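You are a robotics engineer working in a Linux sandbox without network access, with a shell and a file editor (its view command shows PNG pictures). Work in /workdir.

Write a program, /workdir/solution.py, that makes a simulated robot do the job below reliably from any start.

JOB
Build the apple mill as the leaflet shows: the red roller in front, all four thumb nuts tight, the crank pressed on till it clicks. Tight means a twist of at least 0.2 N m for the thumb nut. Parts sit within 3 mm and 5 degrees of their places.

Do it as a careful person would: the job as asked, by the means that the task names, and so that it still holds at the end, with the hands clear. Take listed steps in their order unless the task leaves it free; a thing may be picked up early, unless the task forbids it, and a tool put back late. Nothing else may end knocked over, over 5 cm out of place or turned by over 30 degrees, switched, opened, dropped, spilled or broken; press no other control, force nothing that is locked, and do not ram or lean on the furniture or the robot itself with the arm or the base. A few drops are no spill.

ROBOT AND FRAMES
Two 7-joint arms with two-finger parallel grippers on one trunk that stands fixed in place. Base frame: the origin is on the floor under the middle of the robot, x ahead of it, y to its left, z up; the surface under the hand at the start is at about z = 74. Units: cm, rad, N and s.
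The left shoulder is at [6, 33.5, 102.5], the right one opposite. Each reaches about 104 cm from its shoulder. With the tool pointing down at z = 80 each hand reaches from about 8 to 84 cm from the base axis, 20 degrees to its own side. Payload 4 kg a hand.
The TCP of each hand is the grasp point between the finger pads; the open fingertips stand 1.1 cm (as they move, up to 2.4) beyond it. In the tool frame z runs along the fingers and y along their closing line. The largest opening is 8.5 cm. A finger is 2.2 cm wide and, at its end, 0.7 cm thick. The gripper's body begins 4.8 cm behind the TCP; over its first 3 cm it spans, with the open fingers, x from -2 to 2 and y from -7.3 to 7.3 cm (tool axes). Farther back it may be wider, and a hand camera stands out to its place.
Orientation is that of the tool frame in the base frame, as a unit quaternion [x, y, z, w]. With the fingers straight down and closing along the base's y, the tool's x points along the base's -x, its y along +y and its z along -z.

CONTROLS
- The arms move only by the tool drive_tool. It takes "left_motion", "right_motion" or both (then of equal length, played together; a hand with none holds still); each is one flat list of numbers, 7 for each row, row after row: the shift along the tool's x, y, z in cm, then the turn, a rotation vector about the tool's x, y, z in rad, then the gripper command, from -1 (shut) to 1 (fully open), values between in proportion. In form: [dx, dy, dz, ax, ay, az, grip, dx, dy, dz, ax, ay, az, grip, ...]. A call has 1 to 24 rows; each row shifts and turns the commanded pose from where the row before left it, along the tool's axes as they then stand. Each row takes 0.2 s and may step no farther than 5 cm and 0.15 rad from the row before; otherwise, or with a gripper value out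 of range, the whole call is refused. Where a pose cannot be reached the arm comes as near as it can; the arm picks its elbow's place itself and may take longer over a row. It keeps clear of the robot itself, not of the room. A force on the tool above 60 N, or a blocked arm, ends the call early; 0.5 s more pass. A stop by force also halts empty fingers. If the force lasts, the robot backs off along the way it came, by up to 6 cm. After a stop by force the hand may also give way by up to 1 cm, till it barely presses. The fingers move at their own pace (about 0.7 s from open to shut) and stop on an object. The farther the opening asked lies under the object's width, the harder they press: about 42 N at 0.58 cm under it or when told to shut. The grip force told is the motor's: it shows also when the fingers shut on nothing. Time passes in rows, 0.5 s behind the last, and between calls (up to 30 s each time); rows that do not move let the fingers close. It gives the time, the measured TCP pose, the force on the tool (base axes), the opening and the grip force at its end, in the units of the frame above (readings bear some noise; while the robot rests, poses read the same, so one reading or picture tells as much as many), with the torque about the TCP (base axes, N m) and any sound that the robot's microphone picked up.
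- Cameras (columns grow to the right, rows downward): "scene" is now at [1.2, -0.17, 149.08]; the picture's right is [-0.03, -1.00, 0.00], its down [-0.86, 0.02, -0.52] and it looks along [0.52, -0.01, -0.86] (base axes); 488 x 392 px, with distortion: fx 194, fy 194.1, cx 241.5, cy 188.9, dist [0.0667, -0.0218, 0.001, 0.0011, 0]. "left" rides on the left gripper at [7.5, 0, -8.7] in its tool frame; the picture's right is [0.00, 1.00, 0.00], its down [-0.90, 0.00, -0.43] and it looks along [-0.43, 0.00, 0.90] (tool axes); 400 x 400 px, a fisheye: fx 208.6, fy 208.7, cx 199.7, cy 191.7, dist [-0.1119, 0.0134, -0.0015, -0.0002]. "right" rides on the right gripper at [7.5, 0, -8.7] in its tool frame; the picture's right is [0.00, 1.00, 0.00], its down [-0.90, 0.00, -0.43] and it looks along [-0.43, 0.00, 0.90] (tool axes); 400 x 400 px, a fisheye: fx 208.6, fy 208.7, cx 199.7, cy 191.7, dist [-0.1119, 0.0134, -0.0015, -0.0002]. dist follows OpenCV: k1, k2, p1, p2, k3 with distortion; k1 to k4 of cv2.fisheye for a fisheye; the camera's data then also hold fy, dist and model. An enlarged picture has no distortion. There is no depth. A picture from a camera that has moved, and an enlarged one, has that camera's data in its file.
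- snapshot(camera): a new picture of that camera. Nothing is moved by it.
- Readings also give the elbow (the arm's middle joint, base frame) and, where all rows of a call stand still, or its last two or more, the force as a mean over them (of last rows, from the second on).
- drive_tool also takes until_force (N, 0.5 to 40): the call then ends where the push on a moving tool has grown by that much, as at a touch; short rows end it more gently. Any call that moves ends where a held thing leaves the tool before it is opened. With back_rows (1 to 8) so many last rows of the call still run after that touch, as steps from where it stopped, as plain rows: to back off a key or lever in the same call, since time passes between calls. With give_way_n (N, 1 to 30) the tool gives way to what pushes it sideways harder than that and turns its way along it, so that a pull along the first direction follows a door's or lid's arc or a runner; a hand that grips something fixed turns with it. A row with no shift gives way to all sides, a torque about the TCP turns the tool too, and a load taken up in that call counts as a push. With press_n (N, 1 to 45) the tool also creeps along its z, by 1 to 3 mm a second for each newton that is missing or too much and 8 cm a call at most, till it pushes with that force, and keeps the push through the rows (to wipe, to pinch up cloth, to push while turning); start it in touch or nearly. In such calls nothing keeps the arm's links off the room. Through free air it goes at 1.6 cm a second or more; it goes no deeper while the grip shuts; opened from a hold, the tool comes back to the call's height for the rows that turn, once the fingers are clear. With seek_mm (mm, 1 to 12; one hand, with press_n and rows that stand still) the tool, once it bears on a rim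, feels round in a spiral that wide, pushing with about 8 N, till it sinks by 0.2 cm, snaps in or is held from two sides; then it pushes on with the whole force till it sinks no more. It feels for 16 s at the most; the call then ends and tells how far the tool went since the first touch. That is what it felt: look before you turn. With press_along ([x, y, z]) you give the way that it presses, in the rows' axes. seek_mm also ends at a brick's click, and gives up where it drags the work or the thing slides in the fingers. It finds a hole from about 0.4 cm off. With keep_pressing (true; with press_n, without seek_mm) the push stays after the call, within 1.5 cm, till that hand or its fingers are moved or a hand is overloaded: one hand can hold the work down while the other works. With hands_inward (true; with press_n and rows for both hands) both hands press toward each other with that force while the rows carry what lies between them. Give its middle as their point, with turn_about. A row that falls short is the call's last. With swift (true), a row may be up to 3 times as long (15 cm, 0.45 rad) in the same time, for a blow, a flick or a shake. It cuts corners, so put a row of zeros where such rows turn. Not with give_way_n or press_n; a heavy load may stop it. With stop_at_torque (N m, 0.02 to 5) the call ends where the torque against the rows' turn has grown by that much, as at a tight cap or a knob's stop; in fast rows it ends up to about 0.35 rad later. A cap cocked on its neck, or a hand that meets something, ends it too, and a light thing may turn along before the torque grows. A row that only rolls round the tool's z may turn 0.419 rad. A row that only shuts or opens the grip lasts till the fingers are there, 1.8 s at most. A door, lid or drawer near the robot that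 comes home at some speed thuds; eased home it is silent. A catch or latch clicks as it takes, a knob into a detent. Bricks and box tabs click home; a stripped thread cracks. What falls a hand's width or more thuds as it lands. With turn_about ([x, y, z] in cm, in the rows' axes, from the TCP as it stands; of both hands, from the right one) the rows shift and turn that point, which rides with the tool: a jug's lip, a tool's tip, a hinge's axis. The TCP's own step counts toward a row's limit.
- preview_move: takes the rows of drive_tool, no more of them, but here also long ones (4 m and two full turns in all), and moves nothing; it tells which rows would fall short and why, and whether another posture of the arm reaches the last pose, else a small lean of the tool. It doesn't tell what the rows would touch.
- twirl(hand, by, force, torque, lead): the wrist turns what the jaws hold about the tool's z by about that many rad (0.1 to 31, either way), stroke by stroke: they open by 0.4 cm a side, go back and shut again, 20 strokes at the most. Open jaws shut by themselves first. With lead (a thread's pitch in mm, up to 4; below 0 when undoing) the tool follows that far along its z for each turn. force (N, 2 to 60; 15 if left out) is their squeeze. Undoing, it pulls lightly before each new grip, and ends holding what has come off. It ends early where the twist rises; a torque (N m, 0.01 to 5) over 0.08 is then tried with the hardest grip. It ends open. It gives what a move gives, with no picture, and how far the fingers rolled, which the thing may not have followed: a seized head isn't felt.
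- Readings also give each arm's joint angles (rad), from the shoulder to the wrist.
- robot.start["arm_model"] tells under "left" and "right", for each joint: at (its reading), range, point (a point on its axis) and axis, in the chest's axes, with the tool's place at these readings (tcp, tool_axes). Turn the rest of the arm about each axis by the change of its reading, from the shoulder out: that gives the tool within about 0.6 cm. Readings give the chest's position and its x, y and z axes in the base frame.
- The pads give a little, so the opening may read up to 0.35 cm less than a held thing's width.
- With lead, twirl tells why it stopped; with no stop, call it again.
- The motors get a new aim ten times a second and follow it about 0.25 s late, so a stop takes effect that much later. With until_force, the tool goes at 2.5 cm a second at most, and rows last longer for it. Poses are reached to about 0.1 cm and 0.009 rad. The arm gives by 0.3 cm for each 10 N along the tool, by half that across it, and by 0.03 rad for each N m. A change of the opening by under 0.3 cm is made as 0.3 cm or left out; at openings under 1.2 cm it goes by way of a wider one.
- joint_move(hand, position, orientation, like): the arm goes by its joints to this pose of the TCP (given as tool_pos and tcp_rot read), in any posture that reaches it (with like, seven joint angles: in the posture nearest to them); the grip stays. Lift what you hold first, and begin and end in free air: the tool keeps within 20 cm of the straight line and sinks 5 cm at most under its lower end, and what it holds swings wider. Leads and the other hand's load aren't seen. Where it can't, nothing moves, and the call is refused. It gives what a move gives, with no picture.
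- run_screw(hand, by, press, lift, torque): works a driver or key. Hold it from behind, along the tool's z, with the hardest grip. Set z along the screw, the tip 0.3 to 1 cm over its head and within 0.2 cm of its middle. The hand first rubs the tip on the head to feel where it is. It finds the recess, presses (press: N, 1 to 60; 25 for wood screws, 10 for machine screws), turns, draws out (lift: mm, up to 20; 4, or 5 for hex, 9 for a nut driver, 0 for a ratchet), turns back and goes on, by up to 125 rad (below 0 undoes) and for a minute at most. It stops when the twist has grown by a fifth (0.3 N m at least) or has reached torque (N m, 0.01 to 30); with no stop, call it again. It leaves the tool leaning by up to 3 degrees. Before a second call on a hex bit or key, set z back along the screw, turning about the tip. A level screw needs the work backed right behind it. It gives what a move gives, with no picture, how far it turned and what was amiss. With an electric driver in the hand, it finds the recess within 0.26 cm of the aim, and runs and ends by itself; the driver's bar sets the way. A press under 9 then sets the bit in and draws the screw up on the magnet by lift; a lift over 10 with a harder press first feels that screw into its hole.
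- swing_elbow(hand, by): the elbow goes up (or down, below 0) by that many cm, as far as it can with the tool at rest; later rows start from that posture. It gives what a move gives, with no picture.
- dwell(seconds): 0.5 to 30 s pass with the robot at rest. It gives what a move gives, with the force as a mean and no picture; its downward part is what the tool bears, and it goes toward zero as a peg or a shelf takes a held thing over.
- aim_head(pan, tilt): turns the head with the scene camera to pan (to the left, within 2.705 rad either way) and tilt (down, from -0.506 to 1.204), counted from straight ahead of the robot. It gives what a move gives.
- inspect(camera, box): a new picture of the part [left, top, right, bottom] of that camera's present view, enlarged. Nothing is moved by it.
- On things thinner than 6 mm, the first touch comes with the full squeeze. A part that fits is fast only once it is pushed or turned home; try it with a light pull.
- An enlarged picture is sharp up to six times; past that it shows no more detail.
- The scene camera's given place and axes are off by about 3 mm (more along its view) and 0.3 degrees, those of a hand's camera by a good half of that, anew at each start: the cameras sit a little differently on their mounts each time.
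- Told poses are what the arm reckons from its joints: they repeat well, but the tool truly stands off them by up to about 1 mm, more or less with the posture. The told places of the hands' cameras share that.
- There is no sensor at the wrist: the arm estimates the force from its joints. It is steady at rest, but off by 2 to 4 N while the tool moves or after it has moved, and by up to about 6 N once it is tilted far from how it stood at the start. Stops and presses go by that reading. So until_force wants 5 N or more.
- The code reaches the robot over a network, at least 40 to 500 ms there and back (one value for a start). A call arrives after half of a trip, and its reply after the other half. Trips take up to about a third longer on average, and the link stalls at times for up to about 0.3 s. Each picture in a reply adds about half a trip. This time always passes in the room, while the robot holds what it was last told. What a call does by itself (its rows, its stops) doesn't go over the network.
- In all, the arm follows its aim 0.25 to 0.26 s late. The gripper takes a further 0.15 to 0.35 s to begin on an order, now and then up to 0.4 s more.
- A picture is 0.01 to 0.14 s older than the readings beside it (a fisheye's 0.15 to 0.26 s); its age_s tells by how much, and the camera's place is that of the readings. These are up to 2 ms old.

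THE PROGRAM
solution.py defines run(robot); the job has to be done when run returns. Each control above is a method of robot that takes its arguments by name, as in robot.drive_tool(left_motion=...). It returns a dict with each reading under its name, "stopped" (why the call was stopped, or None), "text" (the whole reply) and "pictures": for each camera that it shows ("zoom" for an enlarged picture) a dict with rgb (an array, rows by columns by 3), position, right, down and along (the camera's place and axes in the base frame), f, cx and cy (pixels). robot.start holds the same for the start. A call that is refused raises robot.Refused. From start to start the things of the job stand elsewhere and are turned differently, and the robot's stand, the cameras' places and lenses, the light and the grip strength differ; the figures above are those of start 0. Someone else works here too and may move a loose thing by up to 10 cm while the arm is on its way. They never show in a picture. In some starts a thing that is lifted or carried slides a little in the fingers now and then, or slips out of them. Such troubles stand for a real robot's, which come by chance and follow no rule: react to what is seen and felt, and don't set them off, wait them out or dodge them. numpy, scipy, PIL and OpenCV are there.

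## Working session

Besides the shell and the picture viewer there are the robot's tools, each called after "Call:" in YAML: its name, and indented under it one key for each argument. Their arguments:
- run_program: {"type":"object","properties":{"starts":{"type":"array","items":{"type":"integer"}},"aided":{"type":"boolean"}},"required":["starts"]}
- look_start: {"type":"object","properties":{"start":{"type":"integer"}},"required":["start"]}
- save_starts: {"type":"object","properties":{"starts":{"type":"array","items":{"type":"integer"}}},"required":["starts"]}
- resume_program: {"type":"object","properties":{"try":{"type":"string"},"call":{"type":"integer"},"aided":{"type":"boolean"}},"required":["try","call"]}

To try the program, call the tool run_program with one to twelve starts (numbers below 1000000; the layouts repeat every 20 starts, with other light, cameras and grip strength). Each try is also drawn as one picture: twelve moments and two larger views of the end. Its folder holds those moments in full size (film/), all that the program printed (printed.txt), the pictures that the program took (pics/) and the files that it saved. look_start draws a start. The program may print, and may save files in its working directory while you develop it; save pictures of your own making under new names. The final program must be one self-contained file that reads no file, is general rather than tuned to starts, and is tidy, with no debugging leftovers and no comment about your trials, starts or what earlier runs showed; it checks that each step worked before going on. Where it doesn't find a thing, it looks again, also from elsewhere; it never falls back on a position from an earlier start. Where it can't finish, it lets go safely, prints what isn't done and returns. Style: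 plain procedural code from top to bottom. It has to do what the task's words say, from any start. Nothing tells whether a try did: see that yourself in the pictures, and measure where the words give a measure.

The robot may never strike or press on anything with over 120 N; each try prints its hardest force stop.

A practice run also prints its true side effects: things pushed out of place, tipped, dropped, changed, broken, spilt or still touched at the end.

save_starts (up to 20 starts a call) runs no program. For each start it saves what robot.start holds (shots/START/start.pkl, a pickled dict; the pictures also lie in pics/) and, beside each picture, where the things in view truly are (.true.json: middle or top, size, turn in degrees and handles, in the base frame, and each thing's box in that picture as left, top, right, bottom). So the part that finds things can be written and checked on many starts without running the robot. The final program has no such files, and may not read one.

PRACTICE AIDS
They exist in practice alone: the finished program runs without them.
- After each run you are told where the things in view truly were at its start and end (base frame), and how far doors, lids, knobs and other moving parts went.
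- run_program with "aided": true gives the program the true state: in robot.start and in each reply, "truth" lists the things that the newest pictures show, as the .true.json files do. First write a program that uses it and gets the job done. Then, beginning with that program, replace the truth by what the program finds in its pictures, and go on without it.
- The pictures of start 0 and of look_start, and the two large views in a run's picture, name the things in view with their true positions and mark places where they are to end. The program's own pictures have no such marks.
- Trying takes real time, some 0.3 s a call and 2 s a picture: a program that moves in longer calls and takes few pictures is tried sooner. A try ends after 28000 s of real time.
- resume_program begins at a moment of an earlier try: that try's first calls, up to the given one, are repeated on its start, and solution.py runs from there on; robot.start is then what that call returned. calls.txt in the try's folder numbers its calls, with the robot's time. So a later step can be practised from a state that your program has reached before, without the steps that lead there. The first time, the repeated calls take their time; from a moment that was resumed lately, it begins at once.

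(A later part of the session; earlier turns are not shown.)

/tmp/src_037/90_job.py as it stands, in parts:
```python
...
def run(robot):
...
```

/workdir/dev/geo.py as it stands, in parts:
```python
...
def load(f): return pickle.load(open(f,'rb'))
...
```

Call:
run_program:
  starts: [60,61,62,63,64,65,66,67,68,69,70,71]

```text
start 60: the program ran to its end; ended at 1794 s after 590 calls; force stops 0; side effects: none; picture: runs/037_start60/film.png
truly, at the start (base frame, cm): pulp pan middle [42.9, 48.2, 76.5], turned 82.0 degrees; bearing block middle [29.3, 6.8, 75.3], turned 75.0 degrees; bearing block middle [57.8, 21.9, 75.3], turned 111.0 degrees; bearing block middle [33.9, 18.7, 75.3], turned 157.0 degrees; bearing block middle [46.3, -10.1, 75.3], turned -137.0 degrees; drive roller middle [44.1, 24.2, 77.1], turned -180.0 degrees; idle roller middle [51.9, 25.5, 77.1], turned 0.0 degrees; clamp bar middle [35.1, 0.6, 75.0], turned -177.0 degrees; clamp bar middle [62.5, -20.5, 75.0], turned 86.0 degrees; apple hopper middle [47.2, -44.7, 78.8], turned -152.0 degrees; thumb nut middle [34.2, -11.1, 74.8], turned -112.0 degrees; thumb nut middle [31.8, -17.9, 74.8], turned -103.0 degrees; thumb nut middle [51.3, -16.1, 74.8], turned -105.0 degrees; thumb nut middle [28.5, -8.7, 74.8], turned -78.0 degrees; mill crank middle [44.7, -27.7, 75.1], turned -161.0 degrees; mill leaflet middle [73.5, 26.4, 87.3], turned -82.0 degrees
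truly, at the end (base frame, cm): pulp pan middle [46.8, 3.0, 77.3], turned -90.0 degrees; bearing block middle [51.6, -3.4, 85.0], turned 90.0 degrees; bearing block middle [51.6, 9.5, 85.0], turned 90.0 degrees; bearing block middle [46.4, 9.4, 85.0], turned 90.0 degrees; drive roller middle [46.5, 1.6, 85.6], turned 0.0 degrees; idle roller middle [51.6, 2.9, 85.6], turned 0.0 degrees; clamp bar middle [49.1, 9.4, 87.4], turned -90.0 degrees; clamp bar middle [49.0, -3.5, 87.4], turned 90.0 degrees; apple hopper middle [49.0, 3.1, 92.1], turned -91.0 degrees; thumb nut middle [42.8, -3.4, 88.2], turned 44.0 degrees; thumb nut middle [42.8, 9.4, 88.2], turned 144.0 degrees; thumb nut middle [55.2, -3.4, 88.2], turned -41.0 degrees; thumb nut middle [55.2, 9.4, 88.2], turned -7.0 degrees; mill crank middle [46.5, -9.1, 82.2], turned 1.0 degrees
The apple mill is built.

start 61: the program ran to its end; ended at 1692 s after 585 calls; force stops 0; side effects: none; picture: runs/037_start61/film.png
truly, at the start (base frame, cm): pulp pan middle [41.1, 37.7, 76.5], turned -156.0 degrees; bearing block middle [47.2, 4.4, 75.3], turned 123.0 degrees; bearing block middle [26.1, -4.1, 75.3], turned -102.0 degrees; bearing block middle [32.6, -15.7, 75.3], turned 112.0 degrees; bearing block middle [27.6, 17.9, 75.3], turned 65.0 degrees; drive roller middle [39.1, 14.1, 77.1], turned 180.0 degrees; idle roller middle [46.9, 15.5, 77.1], turned 0.0 degrees; clamp bar middle [60.7, -13.5, 75.0], turned -158.0 degrees; clamp bar middle [45.6, -24.7, 75.0], turned -87.0 degrees; apple hopper middle [56.4, -41.2, 78.8], turned -2.0 degrees; thumb nut middle [40.6, -30.5, 74.8], turned -79.0 degrees; thumb nut middle [26.4, -27.3, 74.8], turned -60.0 degrees; thumb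 nut middle [31.1, -20.8, 74.8], turned -56.0 degrees; thumb nut middle [33.2, -30.8, 74.8], turned 119.0 degrees; mill crank middle [39.9, -43.8, 75.1], turned -53.0 degrees; mill leaflet middle [65.3, 17.9, 87.3], turned -91.0 degrees
truly, at the end (base frame, cm): pulp pan middle [41.8, -7.1, 77.3], turned -90.0 degrees; bearing block middle [41.4, -13.4, 85.0], turned 90.0 degrees; bearing block middle [46.6, -0.6, 85.0], turned -90.0 degrees; bearing block middle [41.4, -0.6, 85.0], turned 90.0 degrees; bearing block middle [46.6, -13.4, 85.0], turned 90.0 degrees; drive roller middle [41.5, -8.3, 85.6], turned 0.0 degrees; idle roller middle [46.6, -7.0, 85.6], turned 0.0 degrees; clamp bar middle [44.0, -13.3, 87.4], turned -90.0 degrees; clamp bar middle [44.0, -0.6, 87.4], turned -90.0 degrees; apple hopper middle [44.0, -6.9, 92.1], turned -91.0 degrees; thumb nut middle [50.2, -0.6, 88.2], turned 16.0 degrees; thumb nut middle [37.8, -0.6, 88.2], turned 7.0 degrees; thumb nut middle [37.8, -13.4, 88.2], turned 112.0 degrees; thumb nut middle [50.2, -13.4, 88.2], turned -175.0 degrees; mill crank middle [41.5, -19.1, 82.2], turned 178.0 degrees
The apple mill is built.

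start 62: the program ran to its end; ended at 1973 s after 729 calls; force stops 0; side effects: none; picture: runs/037_start62/film.png
truly, at the start (base frame, cm): pulp pan middle [42.8, 39.3, 76.5], turned -75.0 degrees; bearing block middle [53.2, 9.9, 75.3], turned -57.0 degrees; bearing block middle [26.4, 1.6, 75.3], turned 125.0 degrees; bearing block middle [52.4, 28.0, 75.3], turned 122.0 degrees; bearing block middle [27.7, 7.7, 75.3], turned 140.0 degrees; drive roller middle [39.1, 14.2, 77.1], turned -180.0 degrees; idle roller middle [46.9, 15.5, 77.1], turned 0.0 degrees; clamp bar middle [53.5, -21.8, 75.0], turned -87.0 degrees; clamp bar middle [48.9, -38.5, 75.0], turned -25.0 degrees; apple hopper middle [67.9, -40.8, 78.8], turned 141.0 degrees; thumb nut middle [40.2, -26.4, 74.8], turned -119.0 degrees; thumb nut middle [28.6, -25.6, 74.8], turned -117.0 degrees; thumb nut middle [46.4, -28.2, 74.8], turned -85.0 degrees; thumb nut middle [34.9, -24.1, 74.8], turned -107.0 degrees; mill crank middle [32.5, -36.4, 75.1], turned -35.0 degrees; mill leaflet middle [69.6, 4.0, 87.3], turned -92.0 degrees
truly, at the end (base frame, cm): pulp pan middle [41.8, -7.0, 77.3], turned -90.0 degrees; bearing block middle [46.6, -13.3, 85.0], turned -90.0 degrees; bearing block middle [46.6, -0.5, 85.0], turned 90.0 degrees; bearing block middle [41.5, -13.4, 85.0], turned 90.0 degrees; bearing block middle [41.4, -0.6, 85.0], turned 90.0 degrees; drive roller middle [41.5, -8.3, 85.6], turned 0.0 degrees; idle roller middle [46.5, -7.0, 85.6], turned 0.0 degrees; clamp bar middle [43.9, -13.4, 87.4], turned -90.0 degrees; clamp bar middle [44.1, -0.5, 87.4], turned -90.0 degrees; apple hopper middle [44.0, -6.9, 92.1], turned 90.0 degrees; thumb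 nut middle [37.8, -13.4, 88.2], turned -58.0 degrees; thumb nut middle [50.2, -13.4, 88.2], turned 119.0 degrees; thumb nut middle [50.2, -0.6, 88.2], turned -5.0 degrees; thumb nut middle [37.8, -0.6, 88.2], turned 40.0 degrees; mill crank middle [41.5, -19.1, 82.2], turned 0.0 degrees
Trying again: the block slipped out of the fingers
Trying again: the fingers did not close on the bar as meant
Trying again: the bar slipped out of the fingers
Trying again: the bar is not where it was
The apple mill is built.

start 63: the program ran to its end; ended at 2163 s after 799 calls; force stops 0; side effects: none; picture: runs/037_start63/film.png
truly, at the start (base frame, cm): pulp pan middle [43.1, 35.7, 76.5], turned 157.0 degrees; bearing block middle [28.5, 11.9, 75.3], turned 134.0 degrees; bearing block middle [28.3, 24.1, 75.3], turned -135.0 degrees; bearing block middle [33.5, 15.0, 75.3], turned -107.0 degrees; bearing block middle [32.1, 28.7, 75.3], turned -77.0 degrees; drive roller middle [39.1, 9.2, 77.1], turned -180.0 degrees; idle roller middle [46.9, 10.5, 77.1], turned 0.0 degrees; clamp bar middle [49.6, -28.5, 75.0], turned -87.0 degrees; clamp bar middle [54.8, -18.0, 75.0], turned -7.0 degrees; apple hopper middle [53.8, -44.1, 78.8], turned 51.0 degrees; thumb nut middle [26.1, -27.7, 74.8], turned -93.0 degrees; thumb nut middle [32.7, -40.4, 74.8], turned -119.0 degrees; thumb nut middle [28.0, -18.5, 74.8], turned -65.0 degrees; thumb nut middle [36.7, -29.8, 74.8], turned -68.0 degrees; mill crank middle [30.8, -54.0, 75.1], turned 72.0 degrees; mill leaflet middle [64.9, 12.6, 87.3], turned -90.0 degrees
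truly, at the end (base frame, cm): pulp pan middle [41.8, -12.0, 77.3], turned -90.0 degrees; bearing block middle [46.7, -18.4, 85.0], turned 91.0 degrees; bearing block middle [41.5, -5.6, 85.0], turned -90.0 degrees; bearing block middle [46.6, -5.6, 85.0], turned -90.0 degrees; bearing block middle [41.5, -18.4, 85.0], turned -90.0 degrees; drive roller middle [41.5, -13.3, 85.6], turned 0.0 degrees; idle roller middle [46.6, -12.0, 85.6], turned 0.0 degrees; clamp bar middle [44.1, -5.6, 87.4], turned -90.0 degrees; clamp bar middle [44.0, -18.4, 87.4], turned -90.0 degrees; apple hopper middle [44.0, -11.9, 92.1], turned 89.0 degrees; thumb nut middle [37.8, -18.4, 88.2], turned 82.0 degrees; thumb nut middle [50.2, -18.4, 88.2], turned 136.0 degrees; thumb nut middle [50.2, -5.6, 88.2], turned 101.0 degrees; thumb nut middle [37.8, -5.6, 88.2], turned 163.0 degrees; mill crank middle [41.5, -24.0, 82.2], turned 0.0 degrees; nutrient tin middle [39.0, 81.0, 74.9], turned -98.0 degrees
Trying again: the crank slipped out of the fingers
Trying again: the crank slipped out of the fingers
Trying again: the crank slipped out of the fingers
The apple mill is built.

start 64: the program ran to its end; ended at 1679 s after 595 calls; force stops 0; side effects: none; picture: runs/037_start64/film.png
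truly, at the start (base frame, cm): pulp pan middle [37.0, 48.2, 76.5], turned -134.0 degrees; bearing block middle [24.3, 14.6, 75.3], turned -83.0 degrees; bearing block middle [54.9, 14.6, 75.3], turned -20.0 degrees; bearing block middle [55.0, 20.9, 75.3], turned 173.0 degrees; bearing block middle [27.5, 2.9, 75.3], turned -174.0 degrees; drive roller middle [39.1, 19.2, 77.1], turned -180.0 degrees; idle roller middle [46.9, 20.5, 77.1], turned 0.0 degrees; clamp bar middle [46.0, -32.8, 75.0], turned -83.0 degrees; clamp bar middle [65.2, -16.0, 75.0], turned 106.0 degrees; apple hopper middle [49.0, -47.1, 78.8], turned 171.0 degrees; thumb nut middle [39.0, -26.0, 74.8], turned -111.0 degrees; thumb nut middle [22.9, -9.4, 74.8], turned -75.0 degrees; thumb nut middle [30.9, -12.9, 74.8], turned -89.0 degrees; thumb nut middle [26.6, -20.3, 74.8], turned -104.0 degrees; mill crank middle [29.2, -39.7, 75.1], turned 64.0 degrees; mill leaflet middle [68.1, 14.7, 87.3], turned -90.0 degrees
truly, at the end (base frame, cm): pulp pan middle [41.8, -2.0, 77.3], turned -90.0 degrees; bearing block middle [41.5, -8.4, 85.0], turned -90.0 degrees; bearing block middle [46.6, -8.4, 85.0], turned -90.0 degrees; bearing block middle [46.6, 4.5, 85.0], turned 90.0 degrees; bearing block middle [41.4, 4.4, 85.0], turned -90.0 degrees; drive roller middle [41.5, -3.4, 85.6], turned 0.0 degrees; idle roller middle [46.6, -2.1, 85.6], turned 1.0 degrees; clamp bar middle [44.1, 4.4, 87.4], turned -90.0 degrees; clamp bar middle [44.1, -8.5, 87.4], turned 90.0 degrees; apple hopper middle [44.1, -1.9, 92.1], turned 89.0 degrees; thumb nut middle [50.2, -8.4, 88.2], turned -45.0 degrees; thumb nut middle [50.2, 4.4, 88.2], turned -2.0 degrees; thumb nut middle [37.8, -8.4,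 88.2], turned 70.0 degrees; thumb nut middle [37.8, 4.4, 88.2], turned -39.0 degrees; mill crank middle [41.5, -14.1, 82.2], turned 172.0 degrees
The apple mill is built.

start 65: the program ran to its end; ended at 2221 s after 864 calls; force stops 0; side effects: none; picture: runs/037_start65/film.png
truly, at the start (base frame, cm): pulp pan middle [49.3, 36.9, 76.5], turned -158.0 degrees; bearing block middle [30.7, 29.9, 75.3], turned 22.0 degrees; bearing block middle [33.0, 9.8, 75.3], turned -86.0 degrees; bearing block middle [60.4, -2.0, 75.3], turned -149.0 degrees; bearing block middle [59.7, -20.1, 75.3], turned 67.0 degrees; drive roller middle [44.1, 9.1, 77.1], turned 180.0 degrees; idle roller middle [51.9, 10.5, 77.1], turned 0.0 degrees; clamp bar middle [32.9, -4.9, 75.0], turned -15.0 degrees; clamp bar middle [61.7, -31.1, 75.0], turned 78.0 degrees; apple hopper middle [60.7, -49.5, 78.8], turned -5.0 degrees; thumb nut middle [30.8, -25.3, 74.8], turned 53.0 degrees; thumb nut middle [37.1, -38.7, 74.8], turned -93.0 degrees; thumb nut middle [47.7, -32.2, 74.8], turned -72.0 degrees; thumb nut middle [45.1, -39.2, 74.8], turned -83.0 degrees; mill crank middle [37.2, -57.0, 75.1], turned -161.0 degrees; mill leaflet middle [75.5, 10.4, 87.3], turned -88.0 degrees
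truly, at the end (base frame, cm): pulp pan middle [46.8, -12.0, 77.3], turned -90.0 degrees; bearing block middle [51.6, -18.4, 85.0], turned -90.0 degrees; bearing block middle [51.6, -5.6, 85.0], turned -90.0 degrees; bearing block middle [46.4, -18.4, 85.0], turned 90.0 degrees; bearing block middle [46.4, -5.6, 85.0], turned 90.0 degrees; drive roller middle [46.4, -13.3, 85.6], turned 0.0 degrees; idle roller middle [51.7, -12.0, 85.6], turned 0.0 degrees; clamp bar middle [49.0, -18.4, 87.4], turned -90.0 degrees; clamp bar middle [49.0, -5.5, 87.4], turned 90.0 degrees; apple hopper middle [48.9, -11.9, 92.1], turned -90.0 degrees; thumb nut middle [42.8, -5.6, 88.2], turned 116.0 degrees; thumb nut middle [55.2, -18.4, 88.2], turned -123.0 degrees; thumb nut middle [55.2, -5.6, 88.2], turned 12.0 degrees; thumb nut middle [42.8, -18.4, 88.2], turned 134.0 degrees; mill crank middle [46.5, -24.1, 82.2], turned 179.0 degrees
Trying again: the block slipped out of the fingers
Trying again: the block is not where it was
Trying again: the block slipped out of the fingers
Trying again: the nut slipped out of the fingers
Trying again: the crank slipped out of the fingers
The apple mill is built.

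start 66: the program ran to its end; ended at 1926 s after 734 calls; force stops 0; side effects: none; picture: runs/037_start66/film.png
truly, at the start (base frame, cm): pulp pan middle [50.4, 48.9, 76.5], turned 158.0 degrees; bearing block middle [65.7, 32.5, 75.3], turned -164.0 degrees; bearing block middle [62.3, 38.8, 75.3], turned -8.0 degrees; bearing block middle [35.0, 8.1, 75.3], turned 175.0 degrees; bearing block middle [38.3, 22.2, 75.3], turned -160.0 degrees; drive roller middle [49.1, 24.2, 77.1], turned -180.0 degrees; idle roller middle [56.9, 25.5, 77.1], turned 0.0 degrees; clamp bar middle [67.6, 20.9, 75.0], turned -178.0 degrees; clamp bar middle [71.4, -14.4, 75.0], turned 137.0 degrees; apple hopper middle [77.6, -34.4, 78.8], turned -111.0 degrees; thumb nut middle [34.8, -5.1, 74.8], turned -59.0 degrees; thumb nut middle [37.2, -19.1, 74.8], turned 133.0 degrees; thumb nut middle [50.8, -14.3, 74.8], turned -99.0 degrees; thumb nut middle [43.1, -10.2, 74.8], turned 2.0 degrees; mill crank middle [42.3, -34.8, 77.0], turned -111.0 degrees
truly, at the end (base frame, cm): pulp pan middle [51.8, 3.0, 77.3], turned -90.0 degrees; bearing block middle [56.6, -3.4, 85.0], turned -91.0 degrees; bearing block middle [56.6, 9.4, 85.0], turned -91.0 degrees; bearing block middle [51.3, 9.5, 85.0], turned 90.0 degrees; bearing block middle [51.4, -3.4, 85.0], turned -90.0 degrees; drive roller middle [51.4, 1.7, 85.6], turned 0.0 degrees; idle roller middle [56.6, 3.0, 85.6], turned -1.0 degrees; clamp bar middle [53.9, 9.5, 87.4], turned -90.0 degrees; clamp bar middle [54.1, -3.4, 87.4], turned -90.0 degrees; apple hopper middle [54.0, 3.2, 92.1], turned -90.0 degrees; thumb nut middle [60.2, 9.4, 88.2], turned 20.0 degrees; thumb nut middle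 [47.8, 9.4, 88.2], turned 175.0 degrees; thumb nut middle [60.2, -3.4, 88.2], turned 115.0 degrees; thumb nut middle [47.8, -3.4, 88.2], turned -118.0 degrees; mill crank middle [51.4, -9.1, 82.2], turned 180.0 degrees
Trying again: the fingers did not close on the block as meant
Trying again: the block is not where it was
Trying again: the nut slipped out of the fingers
The apple mill is built.

start 67: the program ran to its end; ended at 1841 s after 643 calls; force stops 0; side effects: none; picture: runs/037_start67/film.png
truly, at the start (base frame, cm): pulp pan middle [53.6, 37.0, 76.5], turned 146.0 degrees; bearing block middle [58.9, 14.1, 75.3], turned -162.0 degrees; bearing block middle [28.6, 7.8, 75.3], turned 127.0 degrees; bearing block middle [35.9, -1.4, 75.3], turned -107.0 degrees; bearing block middle [36.4, -11.8, 75.3], turned -155.0 degrees; drive roller middle [44.1, 14.2, 77.1], turned -180.0 degrees; idle roller middle [51.9, 15.5, 77.1], turned 0.0 degrees; clamp bar middle [59.8, -15.3, 75.0], turned -15.0 degrees; clamp bar middle [62.0, -28.0, 75.0], turned -104.0 degrees; apple hopper middle [56.2, -45.4, 78.8], turned -115.0 degrees; thumb nut middle [28.7, -20.9, 74.8], turned -106.0 degrees; thumb nut middle [39.7, -35.3, 74.8], turned -60.0 degrees; thumb nut middle [44.1, -22.5, 74.8], turned 34.0 degrees; thumb nut middle [33.1, -29.8, 74.8], turned -75.0 degrees; mill crank middle [27.7, -34.6, 77.0], turned -92.0 degrees; mill leaflet middle [75.1, 17.8, 87.3], turned -94.0 degrees
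truly, at the end (base frame, cm): pulp pan middle [46.8, -7.1, 77.3], turned -90.0 degrees; bearing block middle [51.6, -0.5, 85.0], turned -90.0 degrees; bearing block middle [51.6, -13.4, 85.0], turned 90.0 degrees; bearing block middle [46.4, -0.5, 85.0], turned -90.0 degrees; bearing block middle [46.5, -13.4, 85.0], turned -90.0 degrees; drive roller middle [46.5, -8.3, 85.6], turned 0.0 degrees; idle roller middle [51.6, -7.1, 85.6], turned 0.0 degrees; clamp bar middle [49.0, -13.4, 87.4], turned -90.0 degrees; clamp bar middle [49.1, -0.6, 87.4], turned -90.0 degrees; apple hopper middle [49.0, -6.9, 92.1], turned -91.0 degrees; thumb nut middle [42.8, -0.6, 88.2], turned -45.0 degrees; thumb nut middle [42.8, -13.4, 88.2], turned 10.0 degrees; thumb nut middle [55.2, -13.4, 88.2], turned -18.0 degrees; mill crank middle [46.5, -19.1, 82.2], turned 177.0 degrees
Trying again: the block slipped out of the fingers
The apple mill is built.

start 68: the program ran to its end; ended at 1663 s after 567 calls; force stops 0; side effects: none; picture: runs/037_start68/film.png
truly, at the start (base frame, cm): pulp pan middle [54.2, 40.8, 76.5], turned 104.0 degrees; bearing block middle [34.8, -1.9, 75.3], turned 55.0 degrees; bearing block middle [41.3, 7.9, 75.3], turned -50.0 degrees; bearing block middle [43.0, 2.2, 75.3], turned -122.0 degrees; bearing block middle [33.9, 29.1, 75.3], turned -132.0 degrees; drive roller middle [49.1, 14.2, 77.1], turned -180.0 degrees; idle roller middle [56.9, 15.5, 77.1], turned 0.0 degrees; clamp bar middle [39.9, -11.8, 75.0], turned -144.0 degrees; clamp bar middle [68.3, -20.7, 75.0], turned -87.0 degrees; apple hopper middle [59.2, -36.2, 78.8], turned 108.0 degrees; thumb nut middle [34.6, -21.6, 74.8], turned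 -89.0 degrees; thumb nut middle [38.1, -26.9, 74.8], turned 28.0 degrees; thumb nut middle [49.3, -23.3, 74.8], turned -104.0 degrees; thumb nut middle [43.8, -28.0, 74.8], turned -85.0 degrees; mill crank middle [41.6, -36.5, 75.1], turned -157.0 degrees; mill leaflet middle [79.2, 7.4, 87.3], turned -86.0 degrees
truly, at the end (base frame, cm): pulp pan middle [51.8, -7.0, 77.3], turned -90.0 degrees; bearing block middle [56.6, -0.5, 85.0], turned 90.0 degrees; bearing block middle [56.6, -13.4, 85.0], turned -90.0 degrees; bearing block middle [51.5, -0.6, 85.0], turned -90.0 degrees; bearing block middle [51.5, -13.4, 85.0], turned -90.0 degrees; drive roller middle [51.5, -8.4, 85.6], turned 0.0 degrees; idle roller middle [56.6, -6.8, 85.6], turned 0.0 degrees; clamp bar middle [54.0, -13.3, 87.4], turned -90.0 degrees; clamp bar middle [54.0, -0.6, 87.4], turned -90.0 degrees; apple hopper middle [54.0, -6.9, 92.1], turned 90.0 degrees; thumb nut middle [47.8, -0.6, 88.2], turned -31.0 degrees; thumb nut middle [60.2, -13.4, 88.2], turned -160.0 degrees; thumb nut middle [47.8, -13.4, 88.2], turned -46.0 degrees; thumb nut middle [60.2, -0.6, 88.2], turned -8.0 degrees; mill crank middle [51.5, -19.1, 82.2], turned 1.0 degrees
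The apple mill is built.

start 69: the program ran to its end; ended at 2022 s after 747 calls; force stops 0; side effects: none; picture: runs/037_start69/film.png
truly, at the start (base frame, cm): pulp pan middle [46.9, 41.4, 76.5], turned 54.0 degrees; bearing block middle [36.6, -4.4, 75.3], turned -40.0 degrees; bearing block middle [62.3, 36.0, 75.3], turned 2.0 degrees; bearing block middle [36.3, 20.2, 75.3], turned 27.0 degrees; bearing block middle [37.6, -11.9, 75.3], turned -3.0 degrees; drive roller middle [49.1, 19.2, 77.1], turned -180.0 degrees; idle roller middle [56.9, 20.5, 77.1], turned 0.0 degrees; clamp bar middle [58.0, -15.5, 75.0], turned -74.0 degrees; clamp bar middle [61.4, -24.5, 75.0], turned -66.0 degrees; apple hopper middle [63.2, -43.5, 78.8], turned 115.0 degrees; thumb nut middle [33.5, -10.6, 74.8], turned -108.0 degrees; thumb nut middle [35.4, -25.4, 74.8], turned -89.0 degrees; thumb nut middle [40.7, -17.3, 74.8], turned -42.0 degrees; thumb nut middle [47.2, -24.6, 74.8], turned -57.0 degrees; mill crank middle [44.0, -43.7, 75.1], turned -97.0 degrees; mill leaflet middle [79.8, 21.9, 87.3], turned -87.0 degrees
truly, at the end (base frame, cm): pulp pan middle [51.8, -1.9, 77.3], turned -89.0 degrees; bearing block middle [56.6, -8.4, 85.0], turned -90.0 degrees; bearing block middle [56.6, 4.4, 85.0], turned 90.0 degrees; bearing block middle [51.4, 4.4, 85.0], turned 90.0 degrees; bearing block middle [51.5, -8.4, 85.0], turned -90.0 degrees; drive roller middle [51.5, -3.3, 85.6], turned 0.0 degrees; idle roller middle [56.6, -2.1, 85.6], turned 0.0 degrees; clamp bar middle [54.0, -8.4, 87.4], turned -90.0 degrees; clamp bar middle [54.0, 4.4, 87.4], turned -90.0 degrees; apple hopper middle [54.0, -1.9, 92.1], turned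 89.0 degrees; thumb nut middle [47.8, 4.4, 88.2], turned -49.0 degrees; thumb nut middle [60.2, -8.4, 88.2], turned 64.0 degrees; thumb nut middle [60.2, 4.4, 88.2], turned 129.0 degrees; thumb nut middle [47.8, -8.4, 88.2], turned 20.0 degrees; mill crank middle [51.5, -14.1, 82.2], turned 3.0 degrees
Trying again: the fingers did not close on the nut as meant
Trying again: the nut is not where it was
The apple mill is built.

start 70: the program ran to its end; ended at 2050 s after 669 calls; force stops 0; side effects: none; picture: runs/037_start70/film.png
truly, at the start (base frame, cm): pulp pan middle [45.4, 52.0, 76.5], turned -41.0 degrees; bearing block middle [32.8, 36.8, 75.3], turned -98.0 degrees; bearing block middle [25.7, 7.7, 75.3], turned 143.0 degrees; bearing block middle [28.4, 25.1, 75.3], turned -145.0 degrees; bearing block middle [30.9, 13.2, 75.3], turned 40.0 degrees; drive roller middle [39.1, 24.1, 77.1], turned 180.0 degrees; idle roller middle [46.9, 25.5, 77.1], turned 0.0 degrees; clamp bar middle [58.4, -8.4, 75.0], turned -55.0 degrees; clamp bar middle [47.3, -19.8, 75.0], turned -96.0 degrees; apple hopper middle [68.3, -33.4, 78.8], turned -83.0 degrees; thumb nut middle [24.0, -4.2, 74.8], turned 2.0 degrees; thumb nut middle [27.0, -11.9, 74.8], turned -99.0 degrees; thumb nut middle [43.1, -12.5, 74.8], turned 137.0 degrees; thumb nut middle [33.4, -22.7, 74.8], turned -113.0 degrees; mill crank middle [41.8, -31.0, 75.1], turned 77.0 degrees; mill leaflet middle [67.4, 27.0, 87.3], turned -93.0 degrees
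truly, at the end (base frame, cm): pulp pan middle [41.8, 3.0, 77.3], turned -90.0 degrees; bearing block middle [46.6, 9.4, 85.0], turned -89.0 degrees; bearing block middle [41.4, 9.4, 85.0], turned 90.0 degrees; bearing block middle [46.6, -3.4, 85.0], turned -90.0 degrees; bearing block middle [41.4, -3.4, 85.0], turned 90.0 degrees; drive roller middle [41.5, 1.7, 85.6], turned 0.0 degrees; idle roller middle [46.6, 3.0, 85.6], turned 0.0 degrees; clamp bar middle [44.1, -3.4, 87.4], turned -90.0 degrees; clamp bar middle [44.0, 9.5, 87.4], turned -90.0 degrees; apple hopper middle [44.1, 3.1, 92.1], turned -91.0 degrees; thumb nut middle [37.8, -3.4, 88.2], turned 171.0 degrees; thumb nut middle [37.8, 9.4, 88.2], turned -41.0 degrees; thumb nut middle [50.2, -3.4, 88.2], turned -54.0 degrees; mill crank middle [41.5, -9.1, 82.2], turned 179.0 degrees
Trying again: the fingers did not close on the pan as meant
Trying again: the pan is not where it was
The apple mill is built.

start 71: the program ran to its end; ended at 1788 s after 595 calls; force stops 0; side effects: none; picture: runs/037_start71/film.png
truly, at the start (base frame, cm): pulp pan middle [44.7, 49.3, 76.5], turned 179.0 degrees; bearing block middle [31.8, -6.4, 75.3], turned 25.0 degrees; bearing block middle [23.4, 6.4, 75.3], turned -89.0 degrees; bearing block middle [55.2, 27.8, 75.3], turned 33.0 degrees; bearing block middle [52.6, 35.9, 75.3], turned 56.0 degrees; drive roller middle [39.1, 24.1, 77.1], turned 180.0 degrees; idle roller middle [46.9, 25.5, 77.1], turned 0.0 degrees; clamp bar middle [54.4, -12.9, 75.0], turned -87.0 degrees; clamp bar middle [54.0, -18.6, 75.0], turned -79.0 degrees; apple hopper middle [48.4, -34.4, 78.8], turned -25.0 degrees; thumb nut middle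 [22.5, 0.0, 74.8], turned -161.0 degrees; thumb nut middle [24.8, -9.4, 74.8], turned -103.0 degrees; thumb nut middle [40.0, -13.7, 74.8], turned -93.0 degrees; thumb nut middle [35.6, -15.5, 74.8], turned -98.0 degrees; mill crank middle [31.0, -25.2, 75.1], turned -172.0 degrees; mill leaflet middle [69.1, 25.3, 87.3], turned -93.0 degrees
truly, at the end (base frame, cm): pulp pan middle [41.7, 3.1, 77.3], turned -89.0 degrees; bearing block middle [41.4, -3.4, 85.0], turned 90.0 degrees; bearing block middle [41.4, 9.4, 85.0], turned -90.0 degrees; bearing block middle [46.6, -3.4, 85.0], turned 91.0 degrees; bearing block middle [46.6, 9.4, 85.0], turned 90.0 degrees; drive roller middle [41.5, 1.7, 85.6], turned 0.0 degrees; idle roller middle [46.6, 3.0, 85.6], turned 0.0 degrees; clamp bar middle [44.0, -3.4, 87.4], turned -90.0 degrees; clamp bar middle [44.0, 9.4, 87.4], turned -90.0 degrees; apple hopper middle [44.0, 3.1, 92.1], turned -91.0 degrees; thumb nut middle [37.8, -3.4, 88.2], turned -178.0 degrees; thumb nut middle [37.8, 9.4, 88.2], turned 137.0 degrees; thumb nut middle [50.2, -3.4, 88.2], turned 146.0 degrees; mill crank middle [41.5, -9.0, 82.2], turned 179.0 degrees
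The apple mill is built.
```

```bash
cd /workdir; ls runs/037_start67 runs/037_start67/film; ls runs/037_start67/pics | wc -l; ls runs/037_start67/pics | tail -12; grep -n twirl runs/037_start67/calls.txt | awk '{printf "%s ", $1}'; echo; cat dev/mont.py
```

```text
runs/037_start67:
calls.txt
film
film.png
pics
printed.txt
solution.py

runs/037_start67/film:
00_0s.png
01_55s.png
02_103s.png
03_146s.png
04_234s.png
05_330s.png
06_538s.png
07_766s.png
08_1011s.png
09_1193s.png
10_1573s.png
11_1841s.png
218
661_zoom.json
661_zoom.png
664_zoom.json
664_zoom.png
688_zoom.json
688_zoom.png
698_zoom.json
698_zoom.png
702_zoom.json
702_zoom.png
703_zoom.json
703_zoom.png
409:409 413:413 418:418 422:422 445:445 449:449 453:453 457:457 491:491 495:495 499:499 503:503 550:550 554:554 558:558 562:562 
import sys,cv2,numpy as np,glob,os
# usage: mont.py out cols scale rot files...
out,cols,sc,rot=sys.argv[1],int(sys.argv[2]),float(sys.argv[3]),int(sys.argv[4])
ims=[]
for f in sys.argv[5:]:
    im=cv2.imread(f)
    if rot: im=im[::-1,::-1].copy()
    im=cv2.resize(im,None,fx=sc,fy=sc,interpolation=cv2.INTER_CUBIC if sc>1 else cv2.INTER_AREA)
    cv2.putText(im,os.path.basename(f)[:-4],(3,14),0,0.5,(0,255,255),1)
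    ims.append(im)
H=max(i.shape[0] for i in ims);W=max(i.shape[1] for i in ims)
rows=(len(ims)+cols-1)//cols
o=np.zeros((rows*H,cols*W,3),np.uint8)
for k,i in enumerate(ims): o[k//cols*H:k//cols*H+i.shape[0],k%cols*W:k%cols*W+i.shape[1]]=i
cv2.imwrite(out,o)
```

View /workdir/runs/037_start67/film.png

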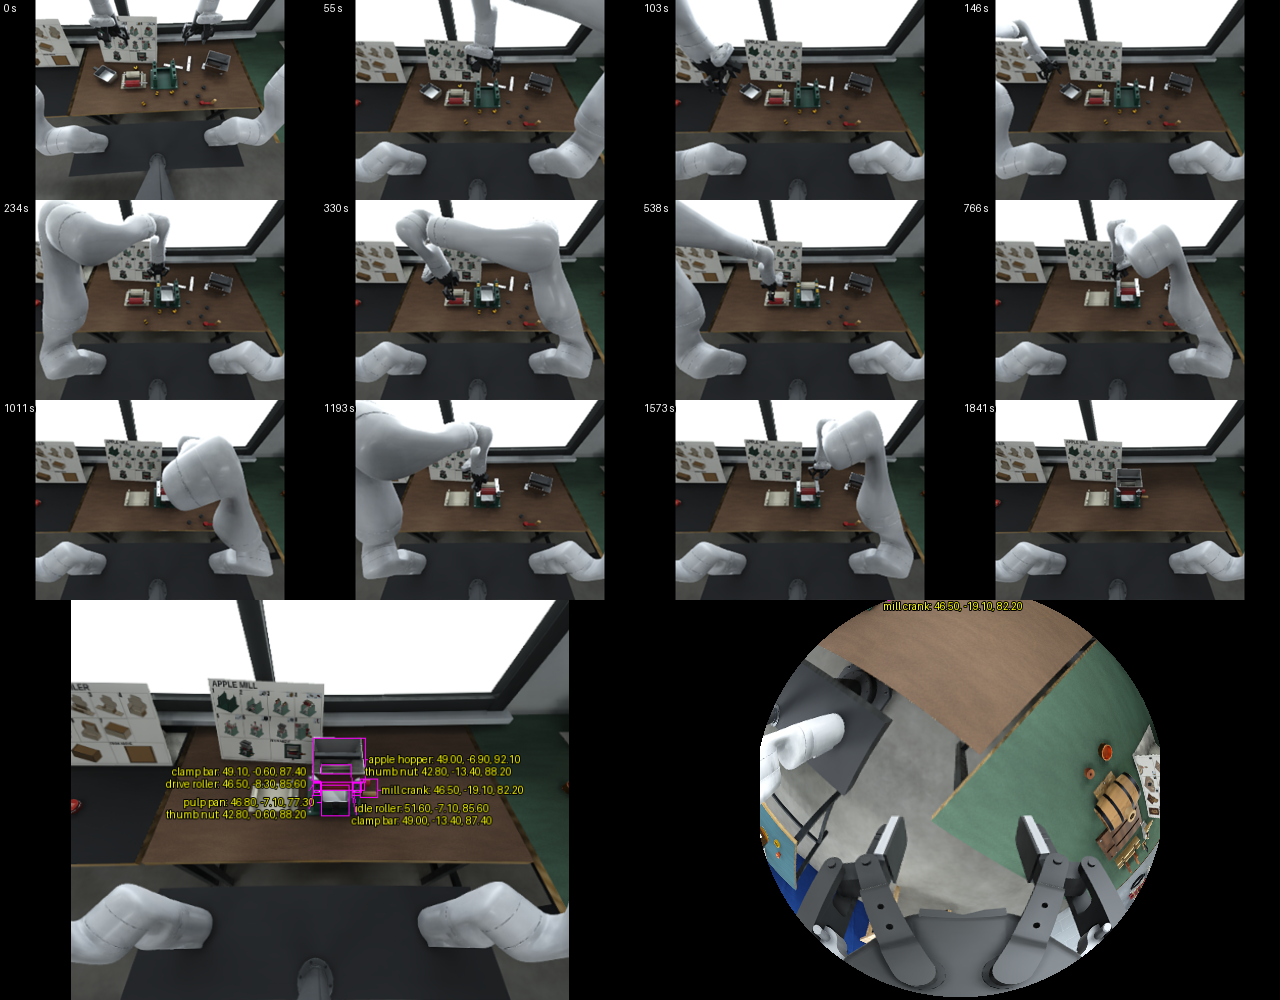

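```bash
cd /workdir; cat > dev/nutcheck.py <<'EOF'
# for each try: the last hand picture that has the given frame-local point well in view, cropped round it
import sys,glob,json,cv2,numpy as np
def best(run,P):
    out=None
    for f in sorted(glob.glob(run+'/pics/*_zoom.json'),key=lambda f:int(f.split('/')[-1].split('_')[0])):
        d=json.load(open(f)); v=P-np.array(d['position']); z=v@d['along']
        u=d['cx']+d['f']*(v@d['right'])/z; w=d['cy']+d['f']*(v@d['down'])/z
        if 5<z<LIM and abs(u-200)<70 and abs(w-200)<70: out=f
    im=cv2.imread(out[:-5]+'.png')[::-1,::-1].copy(); im=cv2.resize(im,(380,380)); cv2.putText(im,run[-7:]+' '+out.split('/')[-1],(3,14),0,0.5,(0,255,255),1); return im
ims=[]
for a in sys.argv[1:]:
    r,*p=a.split(','); LIM=float(p[3]); ims.append(best('runs/'+r,np.array(p[:3],float)))
cv2.imwrite('/tmp/m.png',np.hstack(ims))
EOF
python3 dev/nutcheck.py 037_start67,55.2,-0.6,88.2,15 037_start70,50.2,9.4,88.2,15 037_start71,50.2,9.4,88.2,15 037_start60,46.4,-3.4,85,22
```

```text
(no output)
```

View /tmp/m.png

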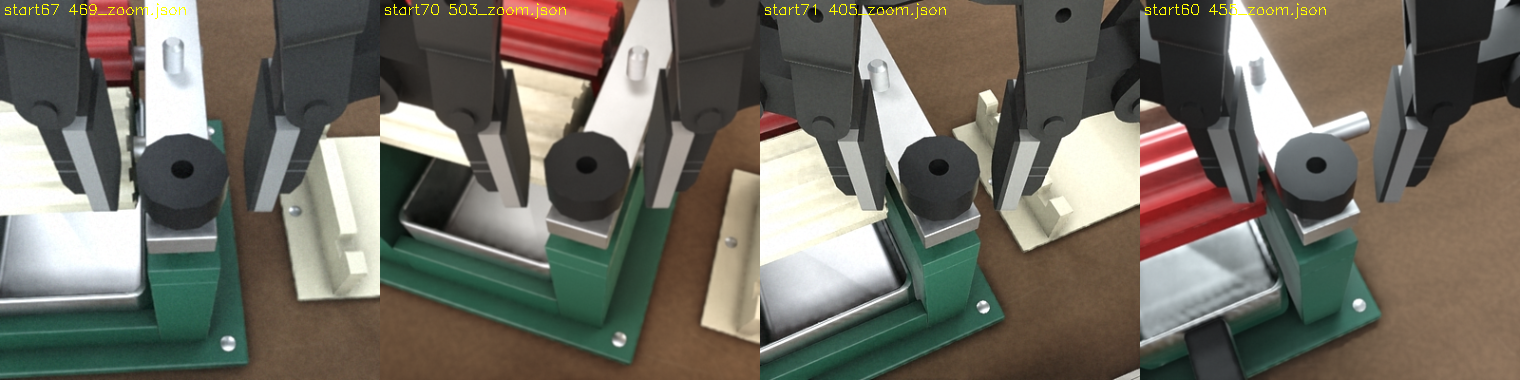

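```bash
cd /workdir; sed -i 's/if 5<z<LIM and/if int(f.split("\/")[-1].split("_")[0])<MAXN and 5<z<LIM and/; s/LIM=float(p\[3\]);/LIM=float(p[3]); MAXN=int((p+[9999])[4]);/' dev/nutcheck.py; python3 dev/nutcheck.py 037_start60,46.4,-3.4,85,24,250 037_start60,46.4,-3.4,85,26,290; md5sum solution.py
```

```text
eb3f02cd9c7341b4a786436608b085fa  solution.py
```

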